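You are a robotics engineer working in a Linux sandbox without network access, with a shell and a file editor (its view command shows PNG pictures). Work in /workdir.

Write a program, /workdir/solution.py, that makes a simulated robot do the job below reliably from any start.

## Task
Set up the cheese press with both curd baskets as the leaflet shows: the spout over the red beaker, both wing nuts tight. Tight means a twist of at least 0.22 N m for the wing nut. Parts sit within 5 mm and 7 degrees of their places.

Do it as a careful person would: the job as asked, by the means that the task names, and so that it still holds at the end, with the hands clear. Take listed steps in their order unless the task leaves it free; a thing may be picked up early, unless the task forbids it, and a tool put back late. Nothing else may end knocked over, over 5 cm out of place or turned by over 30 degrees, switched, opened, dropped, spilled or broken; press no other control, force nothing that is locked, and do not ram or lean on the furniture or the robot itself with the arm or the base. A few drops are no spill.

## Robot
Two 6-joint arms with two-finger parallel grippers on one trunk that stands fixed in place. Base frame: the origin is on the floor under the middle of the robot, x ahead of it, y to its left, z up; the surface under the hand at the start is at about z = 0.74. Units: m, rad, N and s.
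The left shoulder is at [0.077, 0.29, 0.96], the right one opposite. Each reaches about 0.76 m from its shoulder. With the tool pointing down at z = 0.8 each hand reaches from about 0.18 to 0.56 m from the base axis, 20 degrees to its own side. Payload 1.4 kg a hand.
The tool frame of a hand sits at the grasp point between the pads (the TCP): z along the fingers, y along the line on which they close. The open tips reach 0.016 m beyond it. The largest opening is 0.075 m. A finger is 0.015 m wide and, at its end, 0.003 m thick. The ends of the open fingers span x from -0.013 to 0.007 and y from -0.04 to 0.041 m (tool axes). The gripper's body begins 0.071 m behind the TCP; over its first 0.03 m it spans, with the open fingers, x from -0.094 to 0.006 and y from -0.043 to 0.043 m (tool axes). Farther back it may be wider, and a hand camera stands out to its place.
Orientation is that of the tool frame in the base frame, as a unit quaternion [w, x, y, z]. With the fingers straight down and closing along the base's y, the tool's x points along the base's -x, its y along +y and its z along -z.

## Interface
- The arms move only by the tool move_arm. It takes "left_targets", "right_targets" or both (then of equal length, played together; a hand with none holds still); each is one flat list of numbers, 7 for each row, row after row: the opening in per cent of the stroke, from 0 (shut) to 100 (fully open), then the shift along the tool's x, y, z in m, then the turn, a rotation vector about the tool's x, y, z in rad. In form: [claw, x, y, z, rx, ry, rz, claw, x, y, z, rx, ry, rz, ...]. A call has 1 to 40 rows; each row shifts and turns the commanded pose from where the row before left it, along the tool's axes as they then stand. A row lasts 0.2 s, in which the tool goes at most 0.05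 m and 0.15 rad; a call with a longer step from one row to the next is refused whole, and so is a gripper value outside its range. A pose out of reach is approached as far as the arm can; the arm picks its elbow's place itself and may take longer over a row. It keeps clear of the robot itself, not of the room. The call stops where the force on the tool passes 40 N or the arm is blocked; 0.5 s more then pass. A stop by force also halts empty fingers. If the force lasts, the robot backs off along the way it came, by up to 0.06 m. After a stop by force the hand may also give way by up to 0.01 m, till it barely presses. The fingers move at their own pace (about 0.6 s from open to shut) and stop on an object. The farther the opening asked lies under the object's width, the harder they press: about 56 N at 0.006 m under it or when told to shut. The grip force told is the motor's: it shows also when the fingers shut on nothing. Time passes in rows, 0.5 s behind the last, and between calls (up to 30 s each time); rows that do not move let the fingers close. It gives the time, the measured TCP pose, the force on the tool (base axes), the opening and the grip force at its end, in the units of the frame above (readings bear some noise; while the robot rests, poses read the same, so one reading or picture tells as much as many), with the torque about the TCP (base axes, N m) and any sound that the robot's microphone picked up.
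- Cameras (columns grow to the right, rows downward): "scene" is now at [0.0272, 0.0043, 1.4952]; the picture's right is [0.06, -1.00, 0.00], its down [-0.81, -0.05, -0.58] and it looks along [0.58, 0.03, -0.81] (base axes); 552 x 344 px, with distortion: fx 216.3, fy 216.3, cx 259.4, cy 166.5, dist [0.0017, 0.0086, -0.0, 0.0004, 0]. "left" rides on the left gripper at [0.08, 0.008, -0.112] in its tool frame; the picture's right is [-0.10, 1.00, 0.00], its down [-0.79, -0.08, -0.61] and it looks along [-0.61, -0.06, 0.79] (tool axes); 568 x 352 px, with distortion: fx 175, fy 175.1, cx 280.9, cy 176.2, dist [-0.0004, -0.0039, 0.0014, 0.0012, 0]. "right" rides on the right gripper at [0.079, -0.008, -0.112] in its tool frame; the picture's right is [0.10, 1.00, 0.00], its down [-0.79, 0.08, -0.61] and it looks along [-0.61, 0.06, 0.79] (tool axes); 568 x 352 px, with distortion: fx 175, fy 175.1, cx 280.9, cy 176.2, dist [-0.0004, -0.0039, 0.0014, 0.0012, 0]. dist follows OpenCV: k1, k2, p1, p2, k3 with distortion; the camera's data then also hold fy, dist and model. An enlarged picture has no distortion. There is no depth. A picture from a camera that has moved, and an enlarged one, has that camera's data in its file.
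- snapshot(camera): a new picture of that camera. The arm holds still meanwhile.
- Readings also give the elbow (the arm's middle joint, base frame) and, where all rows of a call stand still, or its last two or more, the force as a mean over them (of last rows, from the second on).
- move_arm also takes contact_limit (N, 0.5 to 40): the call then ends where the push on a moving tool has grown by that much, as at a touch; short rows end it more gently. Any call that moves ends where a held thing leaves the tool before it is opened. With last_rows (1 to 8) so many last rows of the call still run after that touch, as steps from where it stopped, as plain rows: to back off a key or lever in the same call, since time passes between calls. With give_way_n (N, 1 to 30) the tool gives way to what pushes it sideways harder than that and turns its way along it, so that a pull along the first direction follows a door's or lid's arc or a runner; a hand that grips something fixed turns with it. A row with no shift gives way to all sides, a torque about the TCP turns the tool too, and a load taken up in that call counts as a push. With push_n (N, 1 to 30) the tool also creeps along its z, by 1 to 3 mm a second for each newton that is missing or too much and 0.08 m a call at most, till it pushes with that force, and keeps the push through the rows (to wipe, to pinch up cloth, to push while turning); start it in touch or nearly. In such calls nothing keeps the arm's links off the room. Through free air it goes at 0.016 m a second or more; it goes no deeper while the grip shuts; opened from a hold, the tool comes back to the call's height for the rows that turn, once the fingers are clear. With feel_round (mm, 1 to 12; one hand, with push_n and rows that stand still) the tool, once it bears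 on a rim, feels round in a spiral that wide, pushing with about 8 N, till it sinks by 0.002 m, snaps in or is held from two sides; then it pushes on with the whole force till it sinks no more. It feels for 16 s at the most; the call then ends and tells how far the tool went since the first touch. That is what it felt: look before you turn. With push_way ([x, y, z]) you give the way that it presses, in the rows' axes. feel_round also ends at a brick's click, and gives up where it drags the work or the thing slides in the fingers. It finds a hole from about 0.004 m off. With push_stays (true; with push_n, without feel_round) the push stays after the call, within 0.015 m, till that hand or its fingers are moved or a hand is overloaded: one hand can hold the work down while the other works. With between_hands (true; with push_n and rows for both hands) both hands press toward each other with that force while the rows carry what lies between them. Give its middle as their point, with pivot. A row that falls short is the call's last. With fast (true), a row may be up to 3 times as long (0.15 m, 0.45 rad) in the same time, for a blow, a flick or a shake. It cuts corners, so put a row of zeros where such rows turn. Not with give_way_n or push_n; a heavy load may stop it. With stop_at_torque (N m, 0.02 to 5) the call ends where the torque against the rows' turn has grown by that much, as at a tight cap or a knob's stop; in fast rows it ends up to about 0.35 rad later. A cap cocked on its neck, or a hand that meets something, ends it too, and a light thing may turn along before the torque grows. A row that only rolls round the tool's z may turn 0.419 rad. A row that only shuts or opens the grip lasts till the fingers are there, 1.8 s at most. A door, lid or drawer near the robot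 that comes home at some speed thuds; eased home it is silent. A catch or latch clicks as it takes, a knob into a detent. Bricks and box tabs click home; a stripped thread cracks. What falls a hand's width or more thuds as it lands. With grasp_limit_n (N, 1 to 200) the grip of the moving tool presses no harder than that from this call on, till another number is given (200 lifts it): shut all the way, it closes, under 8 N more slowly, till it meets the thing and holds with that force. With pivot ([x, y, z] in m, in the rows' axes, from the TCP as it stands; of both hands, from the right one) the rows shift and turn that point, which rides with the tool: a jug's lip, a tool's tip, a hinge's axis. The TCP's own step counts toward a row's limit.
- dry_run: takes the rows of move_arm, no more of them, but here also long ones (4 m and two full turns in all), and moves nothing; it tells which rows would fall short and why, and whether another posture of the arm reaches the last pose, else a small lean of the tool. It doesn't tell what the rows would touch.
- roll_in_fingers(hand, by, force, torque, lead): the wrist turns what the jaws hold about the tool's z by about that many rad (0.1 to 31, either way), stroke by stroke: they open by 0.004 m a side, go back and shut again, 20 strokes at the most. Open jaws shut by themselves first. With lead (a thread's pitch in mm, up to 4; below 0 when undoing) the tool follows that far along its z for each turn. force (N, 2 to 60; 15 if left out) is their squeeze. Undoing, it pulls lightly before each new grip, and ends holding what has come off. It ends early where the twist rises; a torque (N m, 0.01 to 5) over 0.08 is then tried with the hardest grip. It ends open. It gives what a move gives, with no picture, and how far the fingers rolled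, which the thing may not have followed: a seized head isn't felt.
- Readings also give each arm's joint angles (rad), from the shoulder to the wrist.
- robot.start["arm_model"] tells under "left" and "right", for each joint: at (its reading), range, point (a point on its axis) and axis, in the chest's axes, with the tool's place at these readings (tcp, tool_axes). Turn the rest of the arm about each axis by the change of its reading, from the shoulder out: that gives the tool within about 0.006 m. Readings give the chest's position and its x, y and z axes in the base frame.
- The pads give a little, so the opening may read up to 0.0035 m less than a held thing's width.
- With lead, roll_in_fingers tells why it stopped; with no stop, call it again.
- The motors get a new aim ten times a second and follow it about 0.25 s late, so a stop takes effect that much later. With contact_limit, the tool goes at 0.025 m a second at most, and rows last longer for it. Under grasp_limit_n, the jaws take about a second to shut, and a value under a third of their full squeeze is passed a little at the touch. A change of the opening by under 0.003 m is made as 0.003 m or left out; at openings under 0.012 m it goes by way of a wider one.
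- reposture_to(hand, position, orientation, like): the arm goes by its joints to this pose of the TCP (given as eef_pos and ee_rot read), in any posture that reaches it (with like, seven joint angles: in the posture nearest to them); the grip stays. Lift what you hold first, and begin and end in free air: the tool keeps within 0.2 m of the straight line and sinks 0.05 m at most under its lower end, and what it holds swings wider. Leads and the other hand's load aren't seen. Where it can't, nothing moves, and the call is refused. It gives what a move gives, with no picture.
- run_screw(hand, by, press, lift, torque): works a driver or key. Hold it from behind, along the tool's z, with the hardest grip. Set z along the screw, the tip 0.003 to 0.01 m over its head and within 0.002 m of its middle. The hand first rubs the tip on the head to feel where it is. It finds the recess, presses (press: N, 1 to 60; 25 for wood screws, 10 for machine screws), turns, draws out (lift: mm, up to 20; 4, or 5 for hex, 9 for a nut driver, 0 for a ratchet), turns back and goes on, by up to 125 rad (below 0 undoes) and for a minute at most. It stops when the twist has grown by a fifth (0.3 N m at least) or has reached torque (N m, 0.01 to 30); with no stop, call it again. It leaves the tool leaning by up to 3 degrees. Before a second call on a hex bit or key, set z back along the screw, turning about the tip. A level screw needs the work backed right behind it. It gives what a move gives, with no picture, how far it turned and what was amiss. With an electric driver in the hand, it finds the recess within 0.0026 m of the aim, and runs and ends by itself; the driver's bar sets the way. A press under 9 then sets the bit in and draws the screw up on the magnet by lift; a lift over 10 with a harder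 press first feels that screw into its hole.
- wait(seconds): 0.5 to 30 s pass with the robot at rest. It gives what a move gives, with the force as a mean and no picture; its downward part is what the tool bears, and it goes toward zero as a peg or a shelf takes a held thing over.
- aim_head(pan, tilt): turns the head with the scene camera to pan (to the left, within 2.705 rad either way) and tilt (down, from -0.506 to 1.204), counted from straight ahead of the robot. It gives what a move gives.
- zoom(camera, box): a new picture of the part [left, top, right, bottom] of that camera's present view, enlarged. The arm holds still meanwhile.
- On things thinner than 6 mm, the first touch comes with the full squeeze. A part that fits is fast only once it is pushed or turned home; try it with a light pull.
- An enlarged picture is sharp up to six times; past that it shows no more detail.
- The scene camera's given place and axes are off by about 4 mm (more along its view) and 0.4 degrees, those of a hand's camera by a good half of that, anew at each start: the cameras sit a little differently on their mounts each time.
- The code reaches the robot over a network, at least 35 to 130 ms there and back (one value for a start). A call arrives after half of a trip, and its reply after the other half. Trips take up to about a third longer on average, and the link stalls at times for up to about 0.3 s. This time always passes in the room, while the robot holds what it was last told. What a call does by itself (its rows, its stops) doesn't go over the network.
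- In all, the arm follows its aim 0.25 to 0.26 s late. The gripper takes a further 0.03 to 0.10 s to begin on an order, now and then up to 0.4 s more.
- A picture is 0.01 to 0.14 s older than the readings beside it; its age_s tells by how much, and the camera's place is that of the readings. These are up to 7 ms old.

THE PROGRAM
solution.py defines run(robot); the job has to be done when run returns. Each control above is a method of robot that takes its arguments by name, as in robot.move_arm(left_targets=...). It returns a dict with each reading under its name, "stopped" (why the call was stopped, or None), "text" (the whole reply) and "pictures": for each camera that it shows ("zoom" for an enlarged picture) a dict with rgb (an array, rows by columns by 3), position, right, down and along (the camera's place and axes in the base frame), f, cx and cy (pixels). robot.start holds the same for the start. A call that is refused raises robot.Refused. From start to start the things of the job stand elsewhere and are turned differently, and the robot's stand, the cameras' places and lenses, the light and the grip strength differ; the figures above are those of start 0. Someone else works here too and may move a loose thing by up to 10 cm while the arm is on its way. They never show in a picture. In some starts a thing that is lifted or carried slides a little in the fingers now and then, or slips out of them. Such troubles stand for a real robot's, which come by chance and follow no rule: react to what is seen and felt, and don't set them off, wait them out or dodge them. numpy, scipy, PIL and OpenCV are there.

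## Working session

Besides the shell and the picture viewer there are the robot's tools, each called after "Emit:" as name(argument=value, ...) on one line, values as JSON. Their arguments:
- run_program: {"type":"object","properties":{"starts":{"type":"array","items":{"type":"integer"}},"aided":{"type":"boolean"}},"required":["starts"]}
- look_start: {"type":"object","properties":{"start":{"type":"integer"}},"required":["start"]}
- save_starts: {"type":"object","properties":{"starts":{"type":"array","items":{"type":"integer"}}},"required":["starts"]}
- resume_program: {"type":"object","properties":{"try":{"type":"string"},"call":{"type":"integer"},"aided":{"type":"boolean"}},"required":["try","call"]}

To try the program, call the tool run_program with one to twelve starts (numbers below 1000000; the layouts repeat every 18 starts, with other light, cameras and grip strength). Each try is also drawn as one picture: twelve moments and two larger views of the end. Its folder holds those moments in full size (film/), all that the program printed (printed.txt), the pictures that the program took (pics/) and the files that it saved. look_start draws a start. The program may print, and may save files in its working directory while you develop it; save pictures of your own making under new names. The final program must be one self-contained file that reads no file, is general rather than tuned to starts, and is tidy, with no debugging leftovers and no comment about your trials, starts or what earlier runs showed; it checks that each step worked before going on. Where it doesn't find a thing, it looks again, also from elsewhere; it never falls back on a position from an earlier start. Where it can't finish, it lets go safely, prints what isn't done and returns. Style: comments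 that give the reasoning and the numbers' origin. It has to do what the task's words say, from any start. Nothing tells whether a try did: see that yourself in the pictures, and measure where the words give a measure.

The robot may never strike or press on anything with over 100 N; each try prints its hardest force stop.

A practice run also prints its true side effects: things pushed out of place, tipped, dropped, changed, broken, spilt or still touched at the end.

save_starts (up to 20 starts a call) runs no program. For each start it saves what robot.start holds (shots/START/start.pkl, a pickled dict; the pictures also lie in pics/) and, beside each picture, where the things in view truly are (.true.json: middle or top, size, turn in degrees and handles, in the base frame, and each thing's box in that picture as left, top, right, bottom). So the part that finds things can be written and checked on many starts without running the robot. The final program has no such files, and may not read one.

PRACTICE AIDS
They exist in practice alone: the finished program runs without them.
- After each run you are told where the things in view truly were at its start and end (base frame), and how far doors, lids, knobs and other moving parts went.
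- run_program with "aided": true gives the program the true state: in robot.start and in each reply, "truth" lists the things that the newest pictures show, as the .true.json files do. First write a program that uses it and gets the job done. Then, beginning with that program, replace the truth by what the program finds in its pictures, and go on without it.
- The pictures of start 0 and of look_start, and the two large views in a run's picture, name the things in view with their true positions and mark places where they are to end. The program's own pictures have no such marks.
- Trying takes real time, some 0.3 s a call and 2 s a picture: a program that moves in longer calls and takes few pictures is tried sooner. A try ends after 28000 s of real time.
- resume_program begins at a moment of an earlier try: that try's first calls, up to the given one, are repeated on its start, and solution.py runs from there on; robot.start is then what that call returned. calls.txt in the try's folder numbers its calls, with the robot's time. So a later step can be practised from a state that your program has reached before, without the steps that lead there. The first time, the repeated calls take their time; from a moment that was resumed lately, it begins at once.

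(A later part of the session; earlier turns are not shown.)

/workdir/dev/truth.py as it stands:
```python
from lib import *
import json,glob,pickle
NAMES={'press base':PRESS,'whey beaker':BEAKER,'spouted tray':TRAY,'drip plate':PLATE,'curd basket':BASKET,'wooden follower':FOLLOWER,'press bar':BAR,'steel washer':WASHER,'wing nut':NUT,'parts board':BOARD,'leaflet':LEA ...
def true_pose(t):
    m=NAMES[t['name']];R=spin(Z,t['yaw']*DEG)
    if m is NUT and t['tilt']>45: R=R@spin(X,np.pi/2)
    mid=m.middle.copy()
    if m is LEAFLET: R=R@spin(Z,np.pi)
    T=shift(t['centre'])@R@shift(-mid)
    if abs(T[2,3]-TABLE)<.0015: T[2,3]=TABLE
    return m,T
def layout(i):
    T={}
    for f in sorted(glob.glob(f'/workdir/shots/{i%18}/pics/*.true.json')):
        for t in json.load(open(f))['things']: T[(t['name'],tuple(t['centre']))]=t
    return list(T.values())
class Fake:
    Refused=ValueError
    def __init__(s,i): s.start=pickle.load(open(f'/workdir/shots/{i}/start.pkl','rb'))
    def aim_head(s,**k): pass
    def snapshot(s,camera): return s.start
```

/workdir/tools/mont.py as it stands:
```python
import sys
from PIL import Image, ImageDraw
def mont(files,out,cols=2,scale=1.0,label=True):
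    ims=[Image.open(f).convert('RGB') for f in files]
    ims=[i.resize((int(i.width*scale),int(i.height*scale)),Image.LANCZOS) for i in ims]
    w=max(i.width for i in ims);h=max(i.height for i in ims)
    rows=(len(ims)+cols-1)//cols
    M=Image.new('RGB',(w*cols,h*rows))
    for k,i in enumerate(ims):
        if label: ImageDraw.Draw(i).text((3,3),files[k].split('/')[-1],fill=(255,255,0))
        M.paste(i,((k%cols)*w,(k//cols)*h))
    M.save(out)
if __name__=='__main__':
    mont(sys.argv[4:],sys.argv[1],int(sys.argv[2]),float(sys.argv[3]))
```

```bash
cd /workdir && sed -n 291,530p src/s9_job.py
```

```text
        thing, way = arm.held, arm.way
        spots = self.spots(thing, 200)
        tools = np.array([spot.pose() @ way.tool for spot in spots])
        costs = hand_costs(self, arm, tools, way.pinch.opening, thing, HOVER)
        self.set_down(arm, spots[np.argmin(costs + 3 * length((tools - arm.pose())[:, :3, 3]))],
                      np.eye(4))

    def clear_hands(self):
        """Gets both hands empty and parked, from wherever a trouble has left them."""
        for arm in self.arms:
            if arm.held and not (arm.way.pinch.fits(arm.width) and self.sees(arm.camera, arm.held)):
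                arm.held.put(None, arm.held.pose(), np.zeros((6, 6)))
                self.lose(arm.held)
                arm.held = None
            if arm.way:
                with suppress(Trouble):
                    if not arm.held:
                        arm.grip(arm.way.pinch.opening)
                    arm.glide(aloft(arm.pose(), HOVER))
            if arm.held:
                self.put_away(arm)
            arm.way = None
        for arm in self.arms:
            self.park(arm)

    def recover(self):
        """Checks on everything that is in view, and searches for what is not where it was."""
        self.clear_hands()
        for thing in self.things[1:]:
            if thing is self.suspect and thing.parent is not self.press:
                self.lose(thing)
            elif (thing is self.suspect or thing.parent is not self.press) and (
                    self.outline(self.scene, thing)[1] > 0.5 and thing.model is not LEAFLET
                    and not self.sees(self.scene, thing)):
                self.lose(thing)
        self.survey()


# ---------------------------------------------------------------------------- the job

REACH = 0.55    # farther from both shoulders than this, a hand cannot swing round a rod
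PULL = 0.035    # the press is drawn nearer by this much at most, well within the task's 5 cm


class Job(Porter):

    def __init__(self, robot):
        super().__init__(robot)
        self.press, self.suspect, self.ground = self.missing[0], None, None
        self.twists = [0.12]    # what the motors read while a nut runs free
        self.seats = []

        def seat(model, x, y, z, entry, **options):
            self.seats.append(Seat(model, self.press, shift([x * MM, y * MM, z * MM]), entry,
                                   **options))
            return self.seats[-1]

        # The leaflet's order.  The heights add up from the parts' sizes.
        seat(BEAKER, 0, RING_Y, PLINTH, 3)
        below = seat(TRAY, 0, 0, PEDESTAL, 7)
        for model, z, entry, play in ((BASKET, 62, 14, 3), (FOLLOWER, 90, 24, 0.5),
                                      (PLATE, 115, 7, 0.3), (BASKET, 126, 14, 3),
                                      (FOLLOWER, 154, 24, 0.5)):
            below = seat(model, 0, 0, z, entry, on=below, play=play)
        self.bar = seat(BAR, 0, 0, 186, 37, rods=(-ROD_X, ROD_X))
        for x in (-ROD_X, ROD_X):   # the fingers reach below a washer, so it slides the last bit
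            seat(WASHER, x, 0, 204, 19, on=self.bar, drop=7, rods=[x], tips=(0, -10, 10, -20, 20))
        # A rod's top 11 mm have no thread.
        self.nuts = [seat(NUT, x, 0, 212, 11, on=self.bar, rods=[x], spins=range(0, 180, 15))
                     for x in (-ROD_X, ROD_X)]
        self.undone = [f'the {seat.model.name} is not in place' for seat in self.seats]
        self.undone.append('the wing nuts are not tight')

    def insist(self, step, *arguments):
        """Does a step; after a trouble it sorts things out and begins that step anew."""
        for self.troubles in range(6):
            try:
                if self.troubles:
                    self.recover()
                return step(*arguments)
            except Trouble as trouble:
                print(f'Trouble: {trouble}.')
        raise Trouble('six tries have failed')

    def work(self):
        self.unfold()
        self.insist(self.get_ready)
        # The far nut comes first, as the hand passes close over the near rod to turn it.
        self.nuts.sort(key=lambda seat: -seat.pose()[0, 3])
        for seat in self.seats[:-2]:
            for nut in self.all(NUT):
                self.insist(self.make_way, nut)
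            if seat is self.bar:
                self.insist(self.draw_near, self.press.pose()[:3, 3].copy())
            self.insist(self.fill, seat)
            self.undone.pop(0)
        # Each nut is run down before the next is tightened, so that the bar comes down level.
        self.insist(self.screw, self.nuts[0], False)
        self.undone.pop(0)
        self.insist(self.screw, self.nuts[1], True)
        self.undone.pop(0)
        for seat in 3 * self.nuts:
            if self.insist(self.screw, seat, True) < 60 * DEG:
                break
        self.undone.pop(0)

    def get_ready(self):
        self.look(self.scene, [self.table])
        self.search(self.scene, 3)
        if self.press in self.missing:
            raise Trouble('the press is not found')
        for arm in self.arms:
            self.calibrate(arm)
        self.survey()
        self.ground = np.array([thing.pose()[:3, 3] for thing in self.things
                                if thing.model not in (CHASSIS, LEAFLET)])

    def fill(self, seat):
        """Brings a part to the seat, by way of the table where one grasp will not do."""
        taken = [other.part for other in self.seats if other is not seat]
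        for _ in range(5):
            parts = [part for part in self.all(seat.model) if part not in taken]
            there = [part for part in parts if part.parent is self.press]
            if there and seat.holds(there[0]):
                seat.part = there[0]
                return
            self.move(*self.plan({part: self.station(part) for part in there or parts}, seat))
        raise Trouble(f'the {seat.model.name} does not stay in its place')

    def pull(self):
        """The arm that is to draw the press nearer, and the shift: none if both rods are near."""
        ways = [min([(arm, (arm.foot - seat.pose())[:3, 3] * [1, 1, 0]) for arm in self.arms],
                    key=lambda way: length(way[1])) for seat in self.nuts]
        arm, way = max(ways, key=lambda way: length(way[1]))
        return arm, way / length(way) * PULL * (length(way) > REACH)

    def make_way(self, nut):
        """Sets a nut aside if the finished stack would shut it in."""
        start = self.station(nut)
        pulled = shift(self.pull()[1]) @ self.press.pose()
        ghosts = [self.add(model, pulled) for model in (PRESS, STACK)]
        try:
            if Station(self, nut, nut.level()).least() < 2 * HAND_OVER or start.least() == np.inf:
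                return
            aside = self.plan({nut: start}, self.nuts[0], direct=False)
        finally:
            self.things = [thing for thing in self.things if thing not in ghosts]
        self.move(*aside)

    def draw_near(self, origin):
        """Pulls the press nearer by a rod, held so low that it slides and does not tip."""
        arm, pull = self.pull()
        if not pull.any() or length(self.press.pose()[:3, 3] - origin) > PULL / 4:
            return
        grips = shift([(x * MM, 0, z * MM) for x in (-ROD_X, ROD_X) for z in (75, 90, 105)])
        tools = (self.press.pose() @ grips[:, None, None]
                 @ spin(Z, np.arange(0, 360, 10) * DEG)[:, None]
                 @ spin(Y, np.array([-60, -67, -74]) * DEG) @ DOWN @ rise(-5 * MM)).reshape(-1, 4, 4)
        costs = sum(hand_costs(self, arm, poses, 0.03, ignore, 0) for poses, ignore in (
            (tools, None), (tools @ rise(-0.04), None), (shift(pull) @ tools, self.press)))
        if costs.min() == np.inf:
            return
        grip = inverse(self.press.pose()) @ tools[costs.argmin()]
        self.park(self.other(arm))
        arm.opening = 0.03
        self.travel(arm, self.press.pose() @ grip @ rise(-0.04))
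        if not self.sees(arm.camera, self.press):
            raise Trouble('the press is not where it was')
        arm.settle(self.press.pose() @ grip, within=1 * MM)
        start = arm.pose()
        try:
            arm.grip(0, grasp_limit_n=200)
            # The soft arm stretches by a few centimetres before the press follows.
            for share in np.arange(0.15, 2.5, 0.15):
                arm.glide(shift(share * pull) @ start, 3 * MM)
                if (arm.pose() - start)[:3, 3] @ pull > 0.9 * PULL ** 2:
                    break
        finally:
            moved = shift((arm.pose() - start)[:3, 3])
            arm.glide(moved @ start)
            arm.grip(0.03)
            arm.glide(moved @ start @ rise(-0.04))
        # It has turned about the rod by some degrees as it trailed.
        rod = shift([np.sign(grip[0, 3]) * ROD_X * MM, 0, 0])
        poses = moved @ self.press.pose() @ rod @ spin(Z, np.arange(-12, 13, 4) * DEG) @ inverse(rod)
        self.press.loosen(self.press.rests(4, 2))
        if not (self.suppose(self.scene, self.press, poses) and self.sees(arm.camera, self.press)):
            raise Trouble('the press is not seen after the pull')

    def screw(self, seat, tight):
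        """Sets a nut on and turns it down to its washer, or till it is tight; returns how far."""
        self.fill(seat)
        nut, bar = seat.part, self.bar.part
        self.suspect = nut
        swing = max((Swing(self, arm, nut) for arm in self.arms),
                    key=lambda swing: swing.span - swing.cost / 2)
        arm, total, fast = swing.arm, 0, False
        if swing.span < 90 * DEG:
            raise Trouble('neither hand can swing round the wing nut')

        def height():
            """Finds the wings; returns how far the nut is above its washer."""
            nut.loosen(np.diag(sigmas(0.1, 0.3, 0.1, 10) ** 2))
            bar.loosen(bar.doubts(0.2, 0.15, 0.1, 0.1))
            self.press.loosen(self.press.rests(0.5, 0.3))
            if not self.suppose(arm.camera, nut, nut.local @ spin(Z, np.arange(6) * np.pi / 6), [bar]):
                raise Trouble('the wing nut is not seen on its rod')
            return (inverse(bar.pose()) @ nut.pose())[2, 3] - BAR.height - WASHER.height

        self.park(self.other(arm))
        arm.opening = STRADDLE
        self.travel(arm, swing.tool(swing.swung) @ rise(-0.03))
        height()
        try:
            arm.glide(swing.tool(swing.swung))
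            for _ in range(70):     # 7 mm of thread are 35 of the shortest strokes
                above = height()
                if fast and above < 1.2 * MM or not tight and above < 0.3 * MM:
                    return total
                # The stop comes about a millimetre after the washer is touched.
                turned, fast = swing.stroke((25 if above > 1.2 * MM else 6) * DEG, self.twists)
                total += turned
            raise Trouble('the wing nut does not come down')
        finally:
            arm.grip(STRADDLE)
            arm.glide(swing.tool(swing.swung) @ rise(-0.03))


def run(robot):
    job = Job(robot)
    try:
        job.work()
    except (Trouble, robot.Refused) as trouble:
        print(f'Given up: {trouble}.')
    with suppress(Trouble, robot.Refused):
        job.clear_hands()
    print('Not done: ' + '; '.join(job.undone) + '.' if job.undone else 'The press is set up.')
```

```bash
cd /workdir && cat dev/hooks.py dev/lib.py tools/lg.sh tools/both.sh; cat dev/plan_test.py
```

```text
"""Development harness: call counting, logging of fits, checkpoints."""
from truth import *
import lib,time,os,functools,traceback
class Proxy:
    def __init__(s,robot): s._r=robot;s.n=0;s.start=robot.start;s.Refused=robot.Refused;s.last=robot.start;s.clock=robot.start['clock'];s.truth=[]
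    def __getattr__(s,k):
        if k.startswith('_'): raise AttributeError(k)
        f=getattr(s._r,k)
        def g(**kw):
            r=f(**kw);s.n+=1;s.last=r;s.clock=r.get('clock',s.clock)
            if 'left_eef_pos' in r: s.reading=r
            if r.get('truth'): s.truth=r['truth']
            if r.get('stopped'): say('STOPPED',r['stopped'])
            for line in r.get('text','').splitlines():
                if any(w in line.lower() for w in('sound','heard','thud','click','crack')): say('SOUND',line)
            return r
        return g
    def __getstate__(s): return {'n':s.n}
    def __setstate__(s,d): s.__dict__.update(d)
G={'log':open('log.txt','a') if 'runs' in os.getcwd() else None,'t0':time.time(),'k':0,'fits':[]}
def say(*a): print(f"[{G['robot'].n:4d} {G['robot'].clock:5.0f}s {time.time()-G['t0']:4.0f}]",*a,file=G['log'],flush=True)
def mm(v): return np.round(np.asarray(v)*1e3,1)
def md(g): return f'{mm(g[:3])} {np.degrees(g[3:]).round(1)}'
def overlay(pic,fits):
    im=pic.rgb.copy()
    for f in fits:
        for T,c in((f.expected,(255,0,255)),(f.pose,(0,255,0))):
            for u in pic.project(carry(T,f.points))[::1 if c[1] else 3]: cv2.circle(im,tuple((u*16).astype(int)),12,c,-1,cv2.LINE_AA,4)
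    return im
_fit=World.fit
def fit(self,pic,thing,*jolt):
    f=_fit(self,pic,thing,*jolt)
    if G.get('quiet'): return f
    if not hasattr(pic,'k'): G['k']=pic.k=G['robot'].n;pic.fits=[]
    if f is None: say('  fit',pic.camera.name,thing.model.name,'not in view');return f
    if jolt and pic.fits and f.score<pic.fits[-1].score+.06: return f
    g=gap(f.expected,f.pose);pic.fits.append(f);R=thing.pose()[:3,:3]
    say(f'  {"JOLT" if jolt else "fit"} {pic.camera.name} {thing.model.name} n={len(f.points)} sc={f.score:.2f} d={md(np.r_[R@g[:3],R@g[3:]])} chi={np.sqrt(g@f.prior@g):.1f} sig={mm(np.sqrt(f.doubt.diagonal()[:3]))}')
    os.makedirs('fits',exist_ok=True);cv2.imwrite(f'fits/{pic.k:04d}.jpg',overlay(pic,pic.fits)[...,::-1],[cv2.IMWRITE_JPEG_QUALITY,80])
    return f
World.fit=fit
_find=Search.find
def find(self,thing):
    G['quiet']=True
    try: r=_find(self,thing)
    finally: G['quiet']=False
    say('find',self.camera.name,thing.model.name,'MISSING '+str(np.round(r,3).tolist()) if thing in self.world.missing else f'{thing.pose()[:3,3].round(3)} tilt {np.degrees(tilt(thing.pose())):.0f} {off_truth(thing)}');return r
Search.find=find
def off_truth(th):
    m=th.model;ts=[t for t in G['robot'].truth if NAMES.get(t['name']) is m]
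    if not ts: return ''
    c=carry(th.pose(),m.middle);t=min(ts,key=lambda t:length(c-t['centre']))
    return f"| est-true {mm(c-t['centre'])} true {t['centre']} tilt {t['tilt']} yaw {t['yaw']}"
def wrap(cls,name,fmt):
    f=getattr(cls,name)
    @functools.wraps(f)
    def g(self,*a,**k):
        r=f(self,*a,**k);say(name,fmt(self,r,*a,**k));return r
    setattr(cls,name,g)
wrap(Arm,'settle',lambda s,r,tool,point=PAD,**k:f'{s.side} miss {mm(s.miss(tool,point))} {np.degrees(length(gap(s.pose(),tool)[3:])):.2f}')
wrap(Arm,'lower',lambda s,r,tool,point=PAD,**k:f'{s.side} above {mm(r)} miss {mm(s.miss(tool,point))} F {G["robot"].last[s.side+"_force"]}')
if os.environ.get('STEER'): wrap(Arm,'steer',lambda s,r,tool,point,onward=0,free=0:f'      miss {mm(s.miss(rise(onward)@tool,point))} rot {np.degrees(gap(s.pose(),tool)[3:]).round(2)} lead {mm(s.lead[:3])}')
wrap(Arm,'grip',lambda s,r,o,**k:f'{s.side} {mm(o)} -> {mm(s.width)} {s.squeeze}N')
wrap(World,'travel',lambda s,r,arm,goal:f'{arm.side} to {arm.pose()[:3,3].round(3)} q {arm.joints.round(2)}')
def calib(job):
    for a in job.arms: say(a.side,'dq',np.degrees(a.offset).round(1),'sag',mm(a.sag),'foot',mm(a.foot_error),'cam',md(gap(a.camera.mount,a.camera.local)))
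def compare(job,only=None):
    G['robot'].snapshot(camera='scene')
    for t in G['robot'].last.get('truth',[]):
        m=NAMES[t['name']]
        if only is not None and m is not only.model or not job.all(m): continue
        th=min(job.all(m),key=lambda th:length(carry(th.pose(),m.middle)-t['centre']))
        if only in(None,th): say('  truth',m.name,'est-true',mm(carry(th.pose(),m.middle)-t['centre']),'true',t['centre'],'tilt',t['tilt'],'est',np.degrees(tilt(th.pose())).round(1),'yaw',t['yaw'])
def checkpoint(job,name):
    pickle.dump(job,open(f'{name}.pkl','wb'));say('CHECKPOINT',name,'call',job.robot.n)
for _cls in (Model,Pinch):
    def _red(self): 
        for k,v in vars(lib).items():
            if v is self: return (_get,(k,))
        for m,ps in PINCHES.items():
            if self in ps: return (_pinch,(m,ps.index(self)))
    _cls.__reduce__=_red
def _get(k): return getattr(lib,k)
def _pinch(m,i): return PINCHES[m][i]
def begin(robot):
    G['robot']=Proxy(robot);return G['robot']
def resume(robot,path):
    job=pickle.load(open(path,'rb'));n=job.robot.n;job.robot.__init__(robot);job.robot.n=n;G['robot']=job.robot
    for a in job.arms: a.offset,a.sag,a.foot_error,a.play=np.split(a.errors,[6,11,14])
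    return job
def which(robot): return int(os.getcwd().split('start')[-1].split('_')[0])

def truths(job,names=('wing nut',)):
    r=G['robot'].snapshot(camera='scene')
    for t in r.get('truth',[]):
        if t['name'] in names: say('  TRUTH',{k:v for k,v in t.items() if k not in('box','size','name')})
def shot(job,name,arm,point,r=.04):
    ims=[]
    for cam in (arm.camera,job.scene):
        px=cam.pixels(point+r*np.r_[np.eye(3),-np.eye(3)]);ims.append(cv2.resize(cam.enlarge(px.min(0),px.max(0)).rgb,(568,352)))
    cv2.imwrite(f'shot_{name}.jpg',np.vstack(ims)[...,::-1])
def state(arm,tag=''):
    r=G['robot'].reading;T=arm.pose();A=arm.links(arm.aim())[-1];g=gap(T,A);R=T[:3,:3]
    say(tag,'pad',mm(carry(T,PAD)),'lag',md(np.r_[R@g[:3],R@g[3:]]),'F',r[arm.side+'_force'],'M',r[arm.side+'_moment'],'w',mm(arm.width),'held',mm(arm.held.pose()[:3,3]) if arm.held else '')

def before(cls,name,fmt):
    f=getattr(cls,name)
    @functools.wraps(f)
    def g(self,*a,**k):
        say('>>',name,fmt(self,*a,**k))
        try: return f(self,*a,**k)
        except Trouble as t:
            if not hasattr(t,'told'): t.told=1;say('!! TROUBLE',t,'@',' < '.join(f'{x.name}:{x.lineno}' for x in traceback.extract_tb(t.__traceback__)[::-1] if x.name!='g'))
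            raise
    setattr(cls,name,g)
def lean(T): return f'{np.degrees(np.arcsin(-T[2,0])):.0f}'
before(Porter,'move',lambda s,th,c,to:f"{th.model.name} {th.pose()[:3,3].round(3)} {c.arm.side} pinch {PINCHES[th.model].index(c.pinch)} cost {c.cost:.1f} lean {lean(th.level()@c.tool)}>{lean(to.pose()@c.turn@c.tool)} to {to.base.model.name} {to.pose()[:3,3].round(3)}")
for _n in('recover','clear_hands','survey'): before(Porter,_n,lambda s:'')
before(Porter,'put_away',lambda s,a:a.side)
before(Porter,'peek',lambda s,t,l:t.model.name)
before(Porter,'lose',lambda s,t:t.model.name)
wrap(Porter,'let_go',lambda s,r,arm,seat:'')
_move=Porter.move
def move(s,th,c,to):
    _move(s,th,c,to);say('== moved',th.model.name,'off seat',md(gap(to.base.pose()@to.place,th.pose())),off_truth(th))
Porter.move=move
wrap(Surveyor,'calibrate',lambda s,r,a:f"{a.side} dq {np.degrees(a.offset).round(1)} foot {mm(a.foot_error)} {off_truth(s.press)}")
wrap(Swing,'stroke',lambda s,r,step,tw:f'turned {r[0]/DEG:.0f} tight {r[1]} span {s.span/DEG:.0f} last {np.round(tw[-6:],2)} {off_truth(s.nut)}')
wrap(Swing,'bite',lambda s,r:f'at {s.swung/DEG:.0f} play {r/DEG:.0f} width {mm(s.arm.width)}')
def _stepper(name):
    f=getattr(Job,name)
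    @functools.wraps(f)
    def g(self,*a):
        if G['log'] and not any(x.held or x.way for x in self.arms) and not G.get('depth'): checkpoint(self,f'cp{self.robot.n:04d}')
        G['depth']=G.get('depth',0)+1
        try: return f(self,*a)
        finally: G['depth']-=1
    setattr(Job,name,g);before(Job,name,lambda s,*a:' '.join(x.model.name if hasattr(x,'model') else str(x) for x in a))
for _n in('get_ready','fill','draw_near','screw'): _stepper(_n)
def full(robot,path=None):
    """The whole program, or its rest from a checkpoint."""
    try:
        if path:
            job=resume(robot,path);job.unfold=lambda:0
            if job.ground is not None: job.get_ready=lambda:0
            Job.__getstate__=lambda s:{k:v for k,v in vars(s).items() if k not in('unfold','get_ready')}
            job.undone=['x']*13;lib.Job=lambda r:setattr(lib,'Job',Job) or job;lib.run(job.robot)
        else: lib.run(begin(robot))
    except BaseException: say(traceback.format_exc());raise
    import resource;u=resource.getrusage(resource.RUSAGE_SELF);say('END cpu',round(u.ru_utime+u.ru_stime),'MB',u.ru_maxrss//1024)
"""The sources as one module, with true line numbers."""
import glob as _glob
for _f in sorted(_glob.glob('/workdir/src/s*.py')): exec(compile(open(_f).read(),_f,'exec'))
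np.set_printoptions(suppress=True,linewidth=200,precision=4)
#!/bin/bash
# lg.sh run from to [pattern]  -> log lines between calls
awk -v a=$2 -v b=$3 '{n=substr($0,2,4)+0; if(n>=a&&n<=b) print}' /workdir/runs/$1/log.txt | grep -E "${4:-.}" | sed -E 's/^\[ *([0-9]+) +[0-9]+s +[0-9]+\]/\1/; s/ +/ /g; s/\[ /[/g' | cut -c1-${W:-170}
#!/bin/bash
# both.sh script "args A" "args B"
cd /workdir; export OMP_NUM_THREADS=1 OPENBLAS_NUM_THREADS=1
timeout 570 python $1 $2 > /tmp/a.txt 2>&1 &
timeout 570 python $1 $3 > /tmp/b.txt 2>&1
wait; cat /tmp/a.txt /tmp/b.txt
from truth import *
import time,sys
def world(i):
    w=Job(Fake(i))
    for t in layout(i):
        m,T=true_pose(t);th=[x for x in w.missing if x.model is m][0];th.local=T;w.missing.remove(th);w.things.append(th)
    w.lost,w.missing=w.missing,[]
    w.ground=np.array([t.pose()[:3,3] for t in w.things[1:] if t.model is not LEAFLET])
    for a in w.arms: a.joints=parked(a);a.command=link_poses(a.foot,a.joints)[-1]
    return w
if __name__=='__main__':
  for i in map(int,sys.argv[1:]) if sys.argv[1:] else range(18):
    t0=time.time();w=world(i);out=[];legs=[]
    def move(th,c,to):
        lean=lambda T:f'{np.degrees(np.arcsin(-T[2,0])):.0f}';m=th.model
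        legs.append(f"{c.arm.side[0]}{PINCHES[m].index(c.pinch)}/{c.cost:.1f}/{lean(th.pose()@c.tool)}>{lean(to.pose()@c.turn@c.tool)}");w.c=c.cost
        th.put(to.base,to.pose()@(c.turn if m is not WASHER else np.eye(4)),np.zeros((6,6)))
    w.move=move
    for n in w.all(NUT): w.make_way(n)
    if legs: out.append('ASIDE:'+'+'.join(legs))
    w.nuts.sort(key=lambda seat: -seat.pose()[0, 3])
    for seat in w.seats[:-2]+w.nuts:
        legs=[]
        if seat is w.bar:
            arm,pull=w.pull()
            if pull.any():
                class Stop(Exception): pass
                def travel(arm,T): out.append(f'PULL:{arm.side[0]} {(pull*1e3).round()} grip {((inverse(w.press.pose())@T@rise(.04))[:3,3]*1e3).round()} lean {np.degrees(np.arccos(-T[2,2])):.0f} q {arm.solve(T).round(1)}');raise Stop
                w.travel=travel
                try: w.draw_near(w.press.pose()[:3,3]);out.append('NOPULL')
                except Stop: pass
                w.press.local=shift(pull)@w.press.local
                out.append('free %.0f'%(1e3*w.clearance(carry(w.press.pose(),PRESS.inside)[None],0,[t for t in w.things if t.parent is not w.press and t is not w.press])[0]))
        try: w.fill(seat)
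        except Trouble: legs.append('FAIL')
        if len(legs)>1 or w.c>3 or 'FAIL' in legs: out.append(seat.model.name[:3]+':'+'+'.join(legs))
    for s in w.nuts:
        if s.part:
            s.part.local=s.part.local@rise(-.006)
    for s in w.nuts:
        if s.part: sw=max((Swing(w,a,s.part) for a in w.arms),key=lambda swing:swing.span-swing.cost/2);out.append(f'sw {sw.arm.side[0]}{sw.span/DEG:.0f}')
    print(i,' '.join(out),'%.0fs'%(time.time()-t0),flush=True)
```

```bash
cd /workdir && cat src/s6x_search.py
```

```text
# ---------------------------------------------------------------------------- search
# A part is first guessed by its tint, then proved by its edges in an enlarged picture.

# Each tint is log(red / green) and log(green / blue), less the blue table's, which takes out the
# light's colour.  The parts are of two woods.
BLUE, PALE, WOOD, BRASS, RED, UNSEEN = range(6)
TINTS = [(BLUE, (0, 0)), (PALE, (0.22, 0.3)), (WOOD, (0.36, 0.56)), (WOOD, (0.53, 0.73)),
         (BRASS, (0.43, 1.1)), (RED, (0.8, 0.2))]


class Kind:
    """What to search for: so many of a model, of this tint, alike after a turn by period.

    marks are the points that have to show the tint, and in_view is the share of them that leaves
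    its turn beyond doubt.  rests are the ways that it may rest (degrees about its x), and levels
    (mm) the heights that it may rest at.
    """

    def __init__(self, model, count, tint, period, in_view=0.6, marks=None, rests=(0,),
                 levels=(0,)):
        self.model, self.count, self.tint, self.in_view = model, count, tint, in_view
        self.marks = model.inside if marks is None else marks
        self.points = np.concatenate([model.inside[:50], self.marks[-50:]])
        turns = spin(Z, np.arange(0, max(period, 1), 15) * DEG)
        poses = np.concatenate([turns @ spin(X, rest * DEG) for rest in rests])
        foot = carry(poses, model.inside.mean(0)) * [1, 1, 0]
        foot[:, 2] = carry(poses, model.hull)[..., 2].min(1) * (tilt(poses) > 1)
        self.poses, self.levels = shift(-foot) @ poses, TABLE + np.multiply(levels, MM)
        self.spacing = np.clip(length(model.inside[:, :2]).max() / 10, 2 * MM, 10 * MM)
        around = model.middle + RANDOM.uniform(-1.6, 1.6, (4000, 3)) * model.radius
        self.around = around[abs(model.distance(around) - 3 * self.spacing) < 1.5 * self.spacing]


# In the order of search: a part that could pass for another comes after it, as does a part that
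# may lie on another.  A nut stands, lies on its hub, or leans from its hub onto both wings.
SMALL = (0, 8, 16, PLINTH)      # the table, the parts board, its rails, and the press's base
KINDS = {kind.model: kind for kind in (
    Kind(PRESS, 1, WOOD, 360), Kind(LEAFLET, 1, PALE, 360), Kind(BASKET, 2, PALE, 0),
    Kind(TRAY, 1, PALE, 360, in_view=0.7, marks=Model('spout', TRAY.shapes[-1:]).inside),
    Kind(PLATE, 1, PALE, 0), Kind(BAR, 1, WOOD, 180),
    Kind(FOLLOWER, 2, WOOD, 0), Kind(BOARD, 1, WOOD, 360), Kind(BEAKER, 1, RED, 0),
    Kind(WASHER, 2, PALE, 0, levels=SMALL),
    Kind(NUT, 2, BRASS, 360, in_view=0.8, rests=(0, 90, 118), levels=SMALL))}


class Search:
    """Searches one camera's whole view."""

    def __init__(self, world, camera, zoom):
        self.world, self.camera = world, camera
        self.picture = camera.panorama(zoom)
        logs = np.log(self.picture.smooth + 2)
        tints = logs[..., :2] - logs[..., 1:]
        bluish = tints[::4, ::4].reshape(-1, 2)
        tints -= np.median([(-0.15, -0.17), *bluish[bluish.sum(1) < -0.1]], 0)
        nearest = np.argmin([length(tints - np.float32(tint)) for _, tint in TINTS], 0)
        self.tints = np.array([name for name, _ in TINTS], np.uint8)[nearest]
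        blue = cv2.erode(np.uint8(self.tints == BLUE), np.ones((9, 9)))
        self.table = np.zeros_like(blue)
        if blue.any():
            cv2.fillConvexPoly(self.table, cv2.convexHull(cv2.findNonZero(blue)), 1)
        parts = [thing for thing in world.things if thing is not world.table]
        self.tints[self.mask(lambda points, eye: world.hidden(points, eye, parts), 2)] = UNSEEN
        for thing in parts:
            self.strike_out(thing)

    def behind(self, pixels, level):
        """The points at this level that lie behind the pixels, 1.6 m off at most."""
        rays = np.insert((pixels - self.picture.centre) / self.picture.f, 2, 1, -1)
        pose = self.camera.pose()
        rays, drop = rays @ pose[:3, :3].T / length(rays)[..., None], level - pose[2, 3]
        return pose[:3, 3] + rays * drop / np.minimum(rays[..., 2:], drop / 1.6)

    def mask(self, hides, margin=1):
        """The pixels where the table is hidden, with a margin of so many times 5 pixels."""
        grid = np.stack(np.meshgrid(*[np.arange(2, size, 5) for size in self.picture.size]), -1)
        eye = self.camera.pose()[:3, 3]
        coarse = np.uint8([hides(row, eye) for row in self.behind(grid, TABLE)])
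        coarse = cv2.dilate(coarse, None, iterations=margin)
        return cv2.resize(coarse, self.tints.shape[::-1], interpolation=cv2.INTER_NEAREST) > 0

    def strike_out(self, thing):
        """A known thing tells nothing more, but small parts may still lie on a wooden base."""
        back = inverse(thing.pose())
        mask = self.mask(lambda points, eye: thing.model.hides(carry(back, points), carry(back, eye)))
        if thing.model in (PRESS, BOARD):
            self.tints[mask & (self.tints == WOOD)] = BLUE
        else:
            self.tints[mask] = UNSEEN

    def pixels(self, points):
        return self.picture.project(carry(inverse(self.camera.pose()), points))

    def tints_at(self, points):
        pixels = self.pixels(points)
        at = np.rint(pixels).astype(int).clip(0, self.picture.size - 1)
        return np.where(self.picture.inside(pixels, 0), self.tints[at[..., 1], at[..., 0]], UNSEEN)

    def merits(self, kind, pose, places):
        """Up to 1 where the part, shifted there, shows its tint with the table's all round it."""
        inner = self.tints_at(places[:, None] + carry(pose, kind.points))
        merits = (inner == kind.tint).mean(1) + 0.4 * (inner == UNSEEN).mean(1)
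        fair = (merits > 0.4) & (inner == kind.tint).any(1)
        if fair.any():
            eye = carry(inverse(pose), self.camera.pose()[:3, 3] - places[fair].mean(0))
            around = kind.around[~kind.model.hides(kind.around, eye)
                                 & ~kind.model.hides(kind.around, 2 * kind.model.middle - eye)]
            outer = self.tints_at(places[fair, None] + carry(pose, around[:80]))
            merits[fair] -= 0.5 * (outer == kind.tint).mean(1) + 0.1 * (outer != BLUE).mean(1)
        return merits * fair

    def guesses(self, kind):
        """Poses on a grid near the tint, and their merits."""
        near = cv2.dilate(np.uint8(self.tints == kind.tint), np.ones((9, 9))) & self.table
        poses, merits = [np.zeros((0, 4, 4))], [[]]
        for level in kind.levels:
            cells = np.rint(self.behind(np.argwhere(near)[:, ::-1], level) / kind.spacing)
            cells = np.unique(cells[:, 0] + 1j * cells[:, 1]) * kind.spacing
            places = np.stack([cells.real, cells.imag, np.full(len(cells), level)], 1)
            if level > TABLE:   # there has to be a top face to rest on
                under, over = (self.world.clearance(places[:, None] + [0, 0, z], 0, self.world.things)
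                               for z in (-4 * MM, 4 * MM))
                places = places[(under < 0) & (over > 0)]
            for pose in kind.poses if len(places) else ():
                merit = self.merits(kind, pose, places)
                poses.append(shift(places[merit > 0.3]) @ pose)
                merits.append(merit[merit > 0.3])
        return np.concatenate(poses), np.concatenate(merits)

    def leads(self, kind):
        """For each likely place, best first: its best poses, one for each turn."""
        poses, merits = self.guesses(kind)
        order = np.argsort(-merits)[:20000]
        poses, merits = poses[order], merits[order]
        middles = self.behind(self.pixels(carry(poses, kind.model.inside.mean(0))), TABLE)
        leads, least = [], 0.7 * merits.max(initial=0)
        while len(poses) and merits[0] > least and len(leads) < 4:
            apart = length(middles - middles[0]) / kind.spacing
            # Along a line of sight, a part rests on the first top face that there is.
            feet = carry(poses, kind.model.hull)[..., 2].min(1)
            rival = (apart < 8) & (merits > merits[0] - 0.15)
            near = poses[(apart < 8) & (feet > feet[rival].max() - 4 * MM)]
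            firsts = np.unique(near[:, :3, :3].round(2) + 0, axis=0, return_index=True)[1]
            leads.append(near[np.sort(firsts)[:10]])
            poses, merits, middles = (part[apart > 12] for part in (poses, merits, middles))
        return leads

    def find(self, thing):
        """Puts a missing thing into the world if it is found; else returns where it might be."""
        world, kind, trials = self.world, KINDS[thing.model], []
        leads = self.leads(kind)

        def suppose(pose):
            thing.put(None, pose, np.zeros((6, 6)))
            thing.loosen(thing.rests(kind.spacing / MM + 1, 9))

        for poses in leads:
            pixels = self.camera.pixels(carry(poses[0], kind.model.hull * 1.3))
            picture = self.camera.enlarge(pixels.min(0) - 4, pixels.max(0) + 4)
            for pose in poses:
                suppose(pose)
                fit = world.fit(picture, thing)
                if fit:
                    seen = self.camera.pose() @ fit.pose
                    merit = self.merits(kind, seen, np.zeros((1, 3)))[0]
                    tints = self.tints_at(carry(seen, kind.marks))
                    # True finds reach 1.35 to 1.95 in edges and tints together, others 1.15.
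                    proved = (fit.score > FOUND + 0.1 and fit.score + merit > 1.2
                              and np.mean(tints == kind.tint) > 0.5
                              and np.mean(tints != UNSEEN) > kind.in_view)
                    trials.append((fit.score + merit, proved, pose, fit))
        _, proved, pose, fit = max(trials, key=lambda trial: trial[0], default=[False] * 4)
        if not proved:
            return [poses[0, :3, 3] for poses in leads]
        suppose(pose)
        thing.loosen(thing.rests(30, 30))
        world.belief.fuse(self.camera, thing, fit.pose, *fit.evidence())
        world.missing.remove(thing)
        world.things.append(thing)
        self.strike_out(thing)
        return []
```

```bash
cd /workdir && W=190 tools/lg.sh 031_start2 1023 1085 | head -60
```

```text
1023 >> screw wing nut True
1023 CHECKPOINT cp1023 call 1023
1023 >> fill wing nut
1023 >> move wing nut [0.178 0.04 0.748] left pinch 1 cost 3.1 lean -20>-20 to chassis [0.341 0.384 0.748]
1024 travel left to [0.196 0.048 0.801] q [-0.91 0.74 0.1 -0.44 -0.12 0.34]
1027 settle left miss [0.6 -0.7 0.9] 0.27
1033 fit left wing nut n=205 sc=0.62 d=[0.3 1.9 0.8] [-0. -0.2 -0.6] chi=2.2 sig=[1.8 0.7 1.9]
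1033 JOLT left wing nut n=205 sc=0.72 d=[-0. 1.8 0.8] [-3.3 0. -1.5] chi=1.5 sig=[4.5 0.9 4.4]
1034 settle left miss [-0.2 0.4 -1.4] 0.35
1035 fit left wing nut n=187 sc=0.64 d=[0.3 0.2 0.3] [-0.5 0.4 -0.1] chi=2.0 sig=[0.4 0.4 0.3]
1035 JOLT left wing nut n=187 sc=0.74 d=[0.2 0.1 1. ] [-3.5 -0.9 -0.7] chi=1.6 sig=[4.1 0.7 4. ]
1036 settle left miss [0.3 0.9 -0.6] 0.53
1044 lower left above 1.7 miss [-0.1 -0.2 -1.7] F [0.3, -0.5, 5.0]
1045 grip left 0.0 -> 15.2 26.5N
1047 fit left wing nut n=155 sc=0.61 d=[4.5 2.9 1. ] [-4.7 -1.1 7.8] chi=4.5 sig=[1.6 1.7 1.5]
1049 travel left to [0.335 0.389 0.783] q [0.32 0.91 -0.12 -0.31 -0.01 0.15]
1050 settle left miss [-1. -0.3 -2.7] 0.61
1051 fit left wing nut n=94 sc=0.45 d=[-0.1 0.3 0. ] [0.4 -0.9 -0.4] chi=1.6 sig=[0.3 0.7 0.3]
1051 JOLT left wing nut n=94 sc=0.56 d=[-0.5 -0.1 5.4] [1.2 -2. -1.5] chi=1.4 sig=[4.3 4.3 4. ]
1052 fit scene wing nut n=23 sc=0.19 d=[-0.2 -0. -0.1] [0. -0. -0.] chi=0.2 sig=[0.9 0.9 0.7]
1052 JOLT scene wing nut n=23 sc=0.51 d=[3.4 5.6 5. ] [-9.1 8. 7.4] chi=2.6 sig=[4.3 4.3 4.1]
1055 settle left miss [-0.8 0.6 -0.9] 0.23
1056 fit left wing nut n=80 sc=0.48 d=[-0.3 0.4 0. ] [0.4 -0.5 -0.3] chi=1.8 sig=[0.3 0.7 0.3]
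1056 JOLT left wing nut n=80 sc=0.55 d=[-0.4 0. -0.1] [4. 0.4 -1.4] chi=0.6 sig=[4.3 4.3 4. ]
1057 fit scene wing nut n=22 sc=0.16 d=[0.4 -0. 0.1] [-0. -0. 0.] chi=0.5 sig=[0.9 0.9 0.7]
1057 JOLT scene wing nut n=22 sc=0.45 d=[4.3 5.8 5.4] [-4.9 -0.6 6.6] chi=2.2 sig=[4.3 4.3 4.1]
1060 settle left miss [0.3 -0. 0.5] 0.18
1063 lower left above 9.3 miss [0.4 0.1 -9.3] F [0.7, 0.5, 3.1]
1064 fit left wing nut n=80 sc=0.49 d=[-0.1 0.1 -0. ] [0.4 -0.3 -0.1] chi=0.7 sig=[0.3 0.6 0.3]
1066 settle left miss [0.8 -0. 2.1] 0.25
1067 fit left wing nut n=81 sc=0.52 d=[0. -0.1 -0.1] [0.3 -0.3 -0.1] chi=0.5 sig=[0.3 0.6 0.3]
1068 fit scene wing nut n=23 sc=0.19 d=[0.7 0.2 0.3] [0. -0.1 0. ] chi=0.8 sig=[0.9 0.9 0.7]
1068 JOLT scene wing nut n=23 sc=0.45 d=[4.8 5.4 5.2] [-3.4 -0.7 5.1] chi=2.1 sig=[4.3 4.3 4.1]
1072 settle left miss [0.4 -0.1 -1.1] 0.12
1075 lower left above 8.9 miss [0.1 0.2 -8.9] F [-2.6, -1.2, 3.6]
1081 fit left wing nut n=81 sc=0.52 d=[-0.1 -0. -0. ] [0.3 -0.3 -0.1] chi=0.5 sig=[0.3 0.6 0.3]
1084 settle left miss [0.1 0.8 2. ] 0.28
1085 fit left wing nut n=81 sc=0.52 d=[-0. -0. 0.] [0.3 -0.2 -0.1] chi=0.4 sig=[0.3 0.6 0.3]
```

```bash
cd /workdir && W=170 tools/lg.sh 031_start7 0 9999 '>>|!!|==|STOP|SOUND' | tail -n +18 | head -60
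```

```text
366 >> fill basket
366 >> move basket [0.595 0.246 0.74 ] left pinch 0 cost 1.2 lean 35>35 to press [0.55 0.054 0.865]
409 == moved basket off seat [-0.8 -0.4 0.3] [-0. 0.1 110.1] | est-true [-0.8 3.4 -0.3] true [0.55, 0.051, 0.892] tilt 0 yaw -138.0
409 >> fill follower
409 >> move follower [0.621 0.409 0.74 ] left pinch 0 cost 1.6 lean 40>40 to press [0.549 0.054 0.893]
462 == moved follower off seat [-0.1 0.6 0.6] [0. 0. 50.] | est-true [-0.7 3.6 0.1] true [0.551, 0.05, 0.91] tilt 0 yaw 43.0
462 >> draw_near [0.5487 0.0534 0.7395]
485 >> fill bar
485 >> move bar [0.492 -0.434 0.74 ] right pinch 0 cost 0.4 lean 10>10 to chassis [0.49 -0.43 0.74]
528 == moved bar off seat [-0.4 -0. 0. ] [0. -0.2 0. ] | est-true [-1.6 3.2 0. ] true [0.492, -0.433, 0.749] tilt 0 yaw 17.0
528 >> move bar [0.49 -0.43 0.74] right pinch 2 cost 3.2 lean 50>50 to press [0.534 0.037 0.927]
595 == moved bar off seat [3.9 1.8 -0.9] [0.1 0.1 -0.1] | est-true [0.3 3.2 -0.7] true [0.535, 0.034, 0.935] tilt 0 yaw 81.0
595 >> move bar [0.535 0.037 0.925] right pinch 1 cost 3.1 lean 55>55 to press [0.534 0.041 0.926]
664 == moved bar off seat [0.6 -0. -0.4] [0.1 -0. 0.2] | est-true [-0.1 3. -0.8] true [0.534, 0.033, 0.935] tilt 0 yaw 82.0
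664 >> fill washer
664 >> move washer [0.514 -0.25 0.756] right pinch 0 cost 3.6 lean 45>55 to press [0.547 0.124 0.944]
850 == moved washer off seat [3.8 -3.3 -0.1] [-0.1 0.5 -158.5] | est-true [-0.7 4. -0.3] true [0.548, 0.12, 0.945] tilt 0 yaw 19.0
850 >> move washer [0.547 0.124 0.944] left pinch 1 cost 6.1 lean 40>40 to press [0.551 0.127 0.944]
868 !! TROUBLE the fingers missed the washer @ pick_up:221 < move:198
868 >> recover 
868 >> clear_hands 
877 >> survey 
877 >> fill washer
877 !! TROUBLE neither arm can bring the washer to its place @ plan:194 < fill:417
877 >> recover 
877 >> clear_hands 
883 >> survey 
883 >> fill washer
883 !! TROUBLE neither arm can bring the washer to its place @ plan:194 < fill:417
883 >> recover 
883 >> clear_hands 
889 >> survey 
889 >> fill washer
889 !! TROUBLE neither arm can bring the washer to its place @ plan:194 < fill:417
889 >> recover 
889 >> clear_hands 
894 >> survey 
894 >> fill washer
894 !! TROUBLE neither arm can bring the washer to its place @ plan:194 < fill:417
894 >> recover 
894 >> clear_hands 
899 >> survey 
899 >> fill washer
899 !! TROUBLE neither arm can bring the washer to its place @ plan:194 < fill:417
899 >> clear_hands 
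```

```bash
cd /workdir && W=150 tools/lg.sh 031_start7 462 486 | head -30; echo; W=150 tools/lg.sh 031_start7 555 596 'press|bar|lower' | head -40
```

```text
462 fit scene follower n=85 sc=0.63 d=[0.1 -0.1 0.3] [-0. -0. -0.] chi=0.5 sig=[0.6 0.7 0.7]
462 let_go 
462 == moved follower off seat [-0.1 0.6 0.6] [0. 0. 50.] | est-true [-0.7 3.6 0.1] true [0.551, 0.05, 0.91] tilt 0 yaw 43.0
462 >> draw_near [0.5487 0.0534 0.7395]
462 CHECKPOINT cp0462 call 462
463 travel left to [0.068 0.626 1.074] q [1.5 0. -0.1 -0.31 -0. 0. ]
464 travel right to [0.519 -0.062 0.867] q [0.39 0.51 0.44 -1.96 0.3 0.18]
467 fit right press n=359 sc=0.65 d=[0. 1.8 1.4] [0.2 -0.2 0.1] chi=1.5 sig=[1.3 1.6 1.7]
469 settle right miss [0.4 0.4 -1.3] 0.42
470 grip right 0.0 -> 7.3 52.4N
480 grip right 30.0 -> 30.4 0.1N
482 fit scene press n=476 sc=0.74 d=[-4.2 0.9 -0.3] [-0.1 -0.2 3.3] chi=2.4 sig=[4.1 4.1 0.4]
482 fit scene press n=477 sc=0.75 d=[1.8 -0.2 -0.3] [-0.1 -0.2 -0.7] chi=1.3 sig=[4.1 4.1 0.4]
482 fit scene press n=453 sc=0.73 d=[7.9 -0.8 -0.2] [-0.1 -0.2 -4.7] chi=3.2 sig=[4.1 4.1 0.4]
482 fit scene press n=455 sc=0.72 d=[14. -1.1 -0.2] [-0.1 -0.2 -8.7] chi=5.7 sig=[4.1 4.1 0.4]
482 fit scene press n=456 sc=0.31 d=[7.7 0.3 0. ] [-0. -0.2 -4.5] chi=3.0 sig=[4.1 4.1 0.4]
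482 fit scene press n=462 sc=0.26 d=[3.5 0.5 0. ] [-0. -0.2 -1.8] chi=1.4 sig=[4.1 4.1 0.4]
482 fit scene press n=468 sc=0.24 d=[1. -0. 0.] [-0.1 -0.3 0.1] chi=1.1 sig=[4.1 4.1 0.4]
482 fit scene press n=477 sc=0.75 d=[1.8 -0.2 -0.3] [-0.1 -0.2 -0.7] chi=1.3 sig=[4.1 4.1 0.4]
485 fit right press n=269 sc=0.65 d=[1.4 -2.1 -0.9] [0. 0. -0.2] chi=2.8 sig=[1. 1.2 1.3]
485 >> fill bar
485 CHECKPOINT cp0485 call 485
485 >> move bar [0.492 -0.434 0.74 ] right pinch 0 cost 0.4 lean 10>10 to chassis [0.49 -0.43 0.74]
486 travel right to [0.49 -0.428 0.801] q [-0.33 0.85 -0.25 -0.72 -0.08 -0.73]

558 fit right bar n=339 sc=0.80 d=[-0.1 -0.3 -0.1] [0.1 0.7 0. ] chi=1.7 sig=[0.3 0.3 0.3]
558 fit right press not in view
559 fit right bar n=306 sc=0.76 d=[0.1 0.1 0. ] [-0. -0.1 -0. ] chi=1.0 sig=[0.2 0.1 0.1]
559 fit right press n=40 sc=0.62 d=[0.5 -0.5 0. ] [-0. -0. -0.] chi=1.0 sig=[0.8 0.9 0.6]
559 JOLT right press n=40 sc=0.83 d=[0.5 -4.7 0. ] [0. -0. -0.3] chi=1.2 sig=[4.6 4.1 0.7]
560 fit scene bar n=266 sc=0.80 d=[-0.5 0.6 -0.4] [-0.1 -0.2 0.1] chi=2.4 sig=[0.4 0.5 0.6]
560 fit scene press n=82 sc=0.71 d=[-0.6 3.3 0. ] [0. -0.1 0.7] chi=1.6 sig=[2.2 3.5 0.4]
561 fit scene bar n=195 sc=0.81 d=[0.4 0.1 -0.2] [-0.1 -0.1 0. ] chi=2.1 sig=[0.2 0.3 0.3]
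561 fit scene press n=96 sc=0.64 d=[-0.1 0.2 -0.1] [-0.1 0.1 -0.2] chi=1.0 sig=[0.4 0.5 0.4]
574 lower right above -0.4 miss [0.3 -0. 0.4] F [2.0, 1.4, 0.3]
588 lower right above 3.0 miss [-1.6 -0.4 -3. ] F [9.7, 1.8, 3.5]
589 fit right bar n=414 sc=0.86 d=[-0.2 -0.6 0.1] [0.1 -0. 0. ] chi=2.0 sig=[0.3 0.3 0.3]
589 fit right press n=130 sc=0.63 d=[0.7 -0.8 0.2] [-0.1 0. 0.1] chi=1.6 sig=[1. 1.2 1. ]
589 JOLT right press n=130 sc=0.72 d=[1.2 5.7 0.7] [-0.2 -0. -0.2] chi=1.9 sig=[4.6 4.2 1. ]
590 fit right bar n=324 sc=0.80 d=[-0. -0. 0.] [0. -0. 0.] chi=0.4 sig=[0.2 0.1 0.1]
590 fit right press n=97 sc=0.54 d=[-0.1 0.3 -0.1] [0. 0. 0.] chi=1.1 sig=[0.6 0.6 0.1]
590 JOLT right press n=97 sc=0.70 d=[0.4 5. 0.1] [-0.1 -0. -0.2] chi=1.4 sig=[4.6 4.1 0.3]
594 fit right bar n=276 sc=0.85 d=[0.5 -0.6 -0.8] [0.1 0.3 -0.2] chi=0.7 sig=[2.2 1.7 1.7]
595 fit scene bar n=358 sc=0.83 d=[-0.1 0.4 -0.3] [-0.1 -0.4 0.1] chi=2.0 sig=[0.7 0.7 0.7]
595 == moved bar off seat [3.9 1.8 -0.9] [0.1 0.1 -0.1] | est-true [0.3 3.2 -0.7] true [0.535, 0.034, 0.935] tilt 0 yaw 81.0
595 >> move bar [0.535 0.037 0.925] right pinch 1 cost 3.1 lean 55>55 to press [0.534 0.041 0.926]
```

```bash
cd /workdir && rm -f view/*; ls runs/031_start2/fits | awk '$1>="1030" && $1<="1070"' | tr '\n' ' '; python tools/mont.py view/a.png 3 0.8 runs/031_start2/fits/{1033,1035,1047,1051,1052,1064}.jpg
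```

```text
1033.jpg 1035.jpg 1047.jpg 1051.jpg 1052.jpg 1056.jpg 1057.jpg 1064.jpg 1067.jpg 1068.jpg 
```

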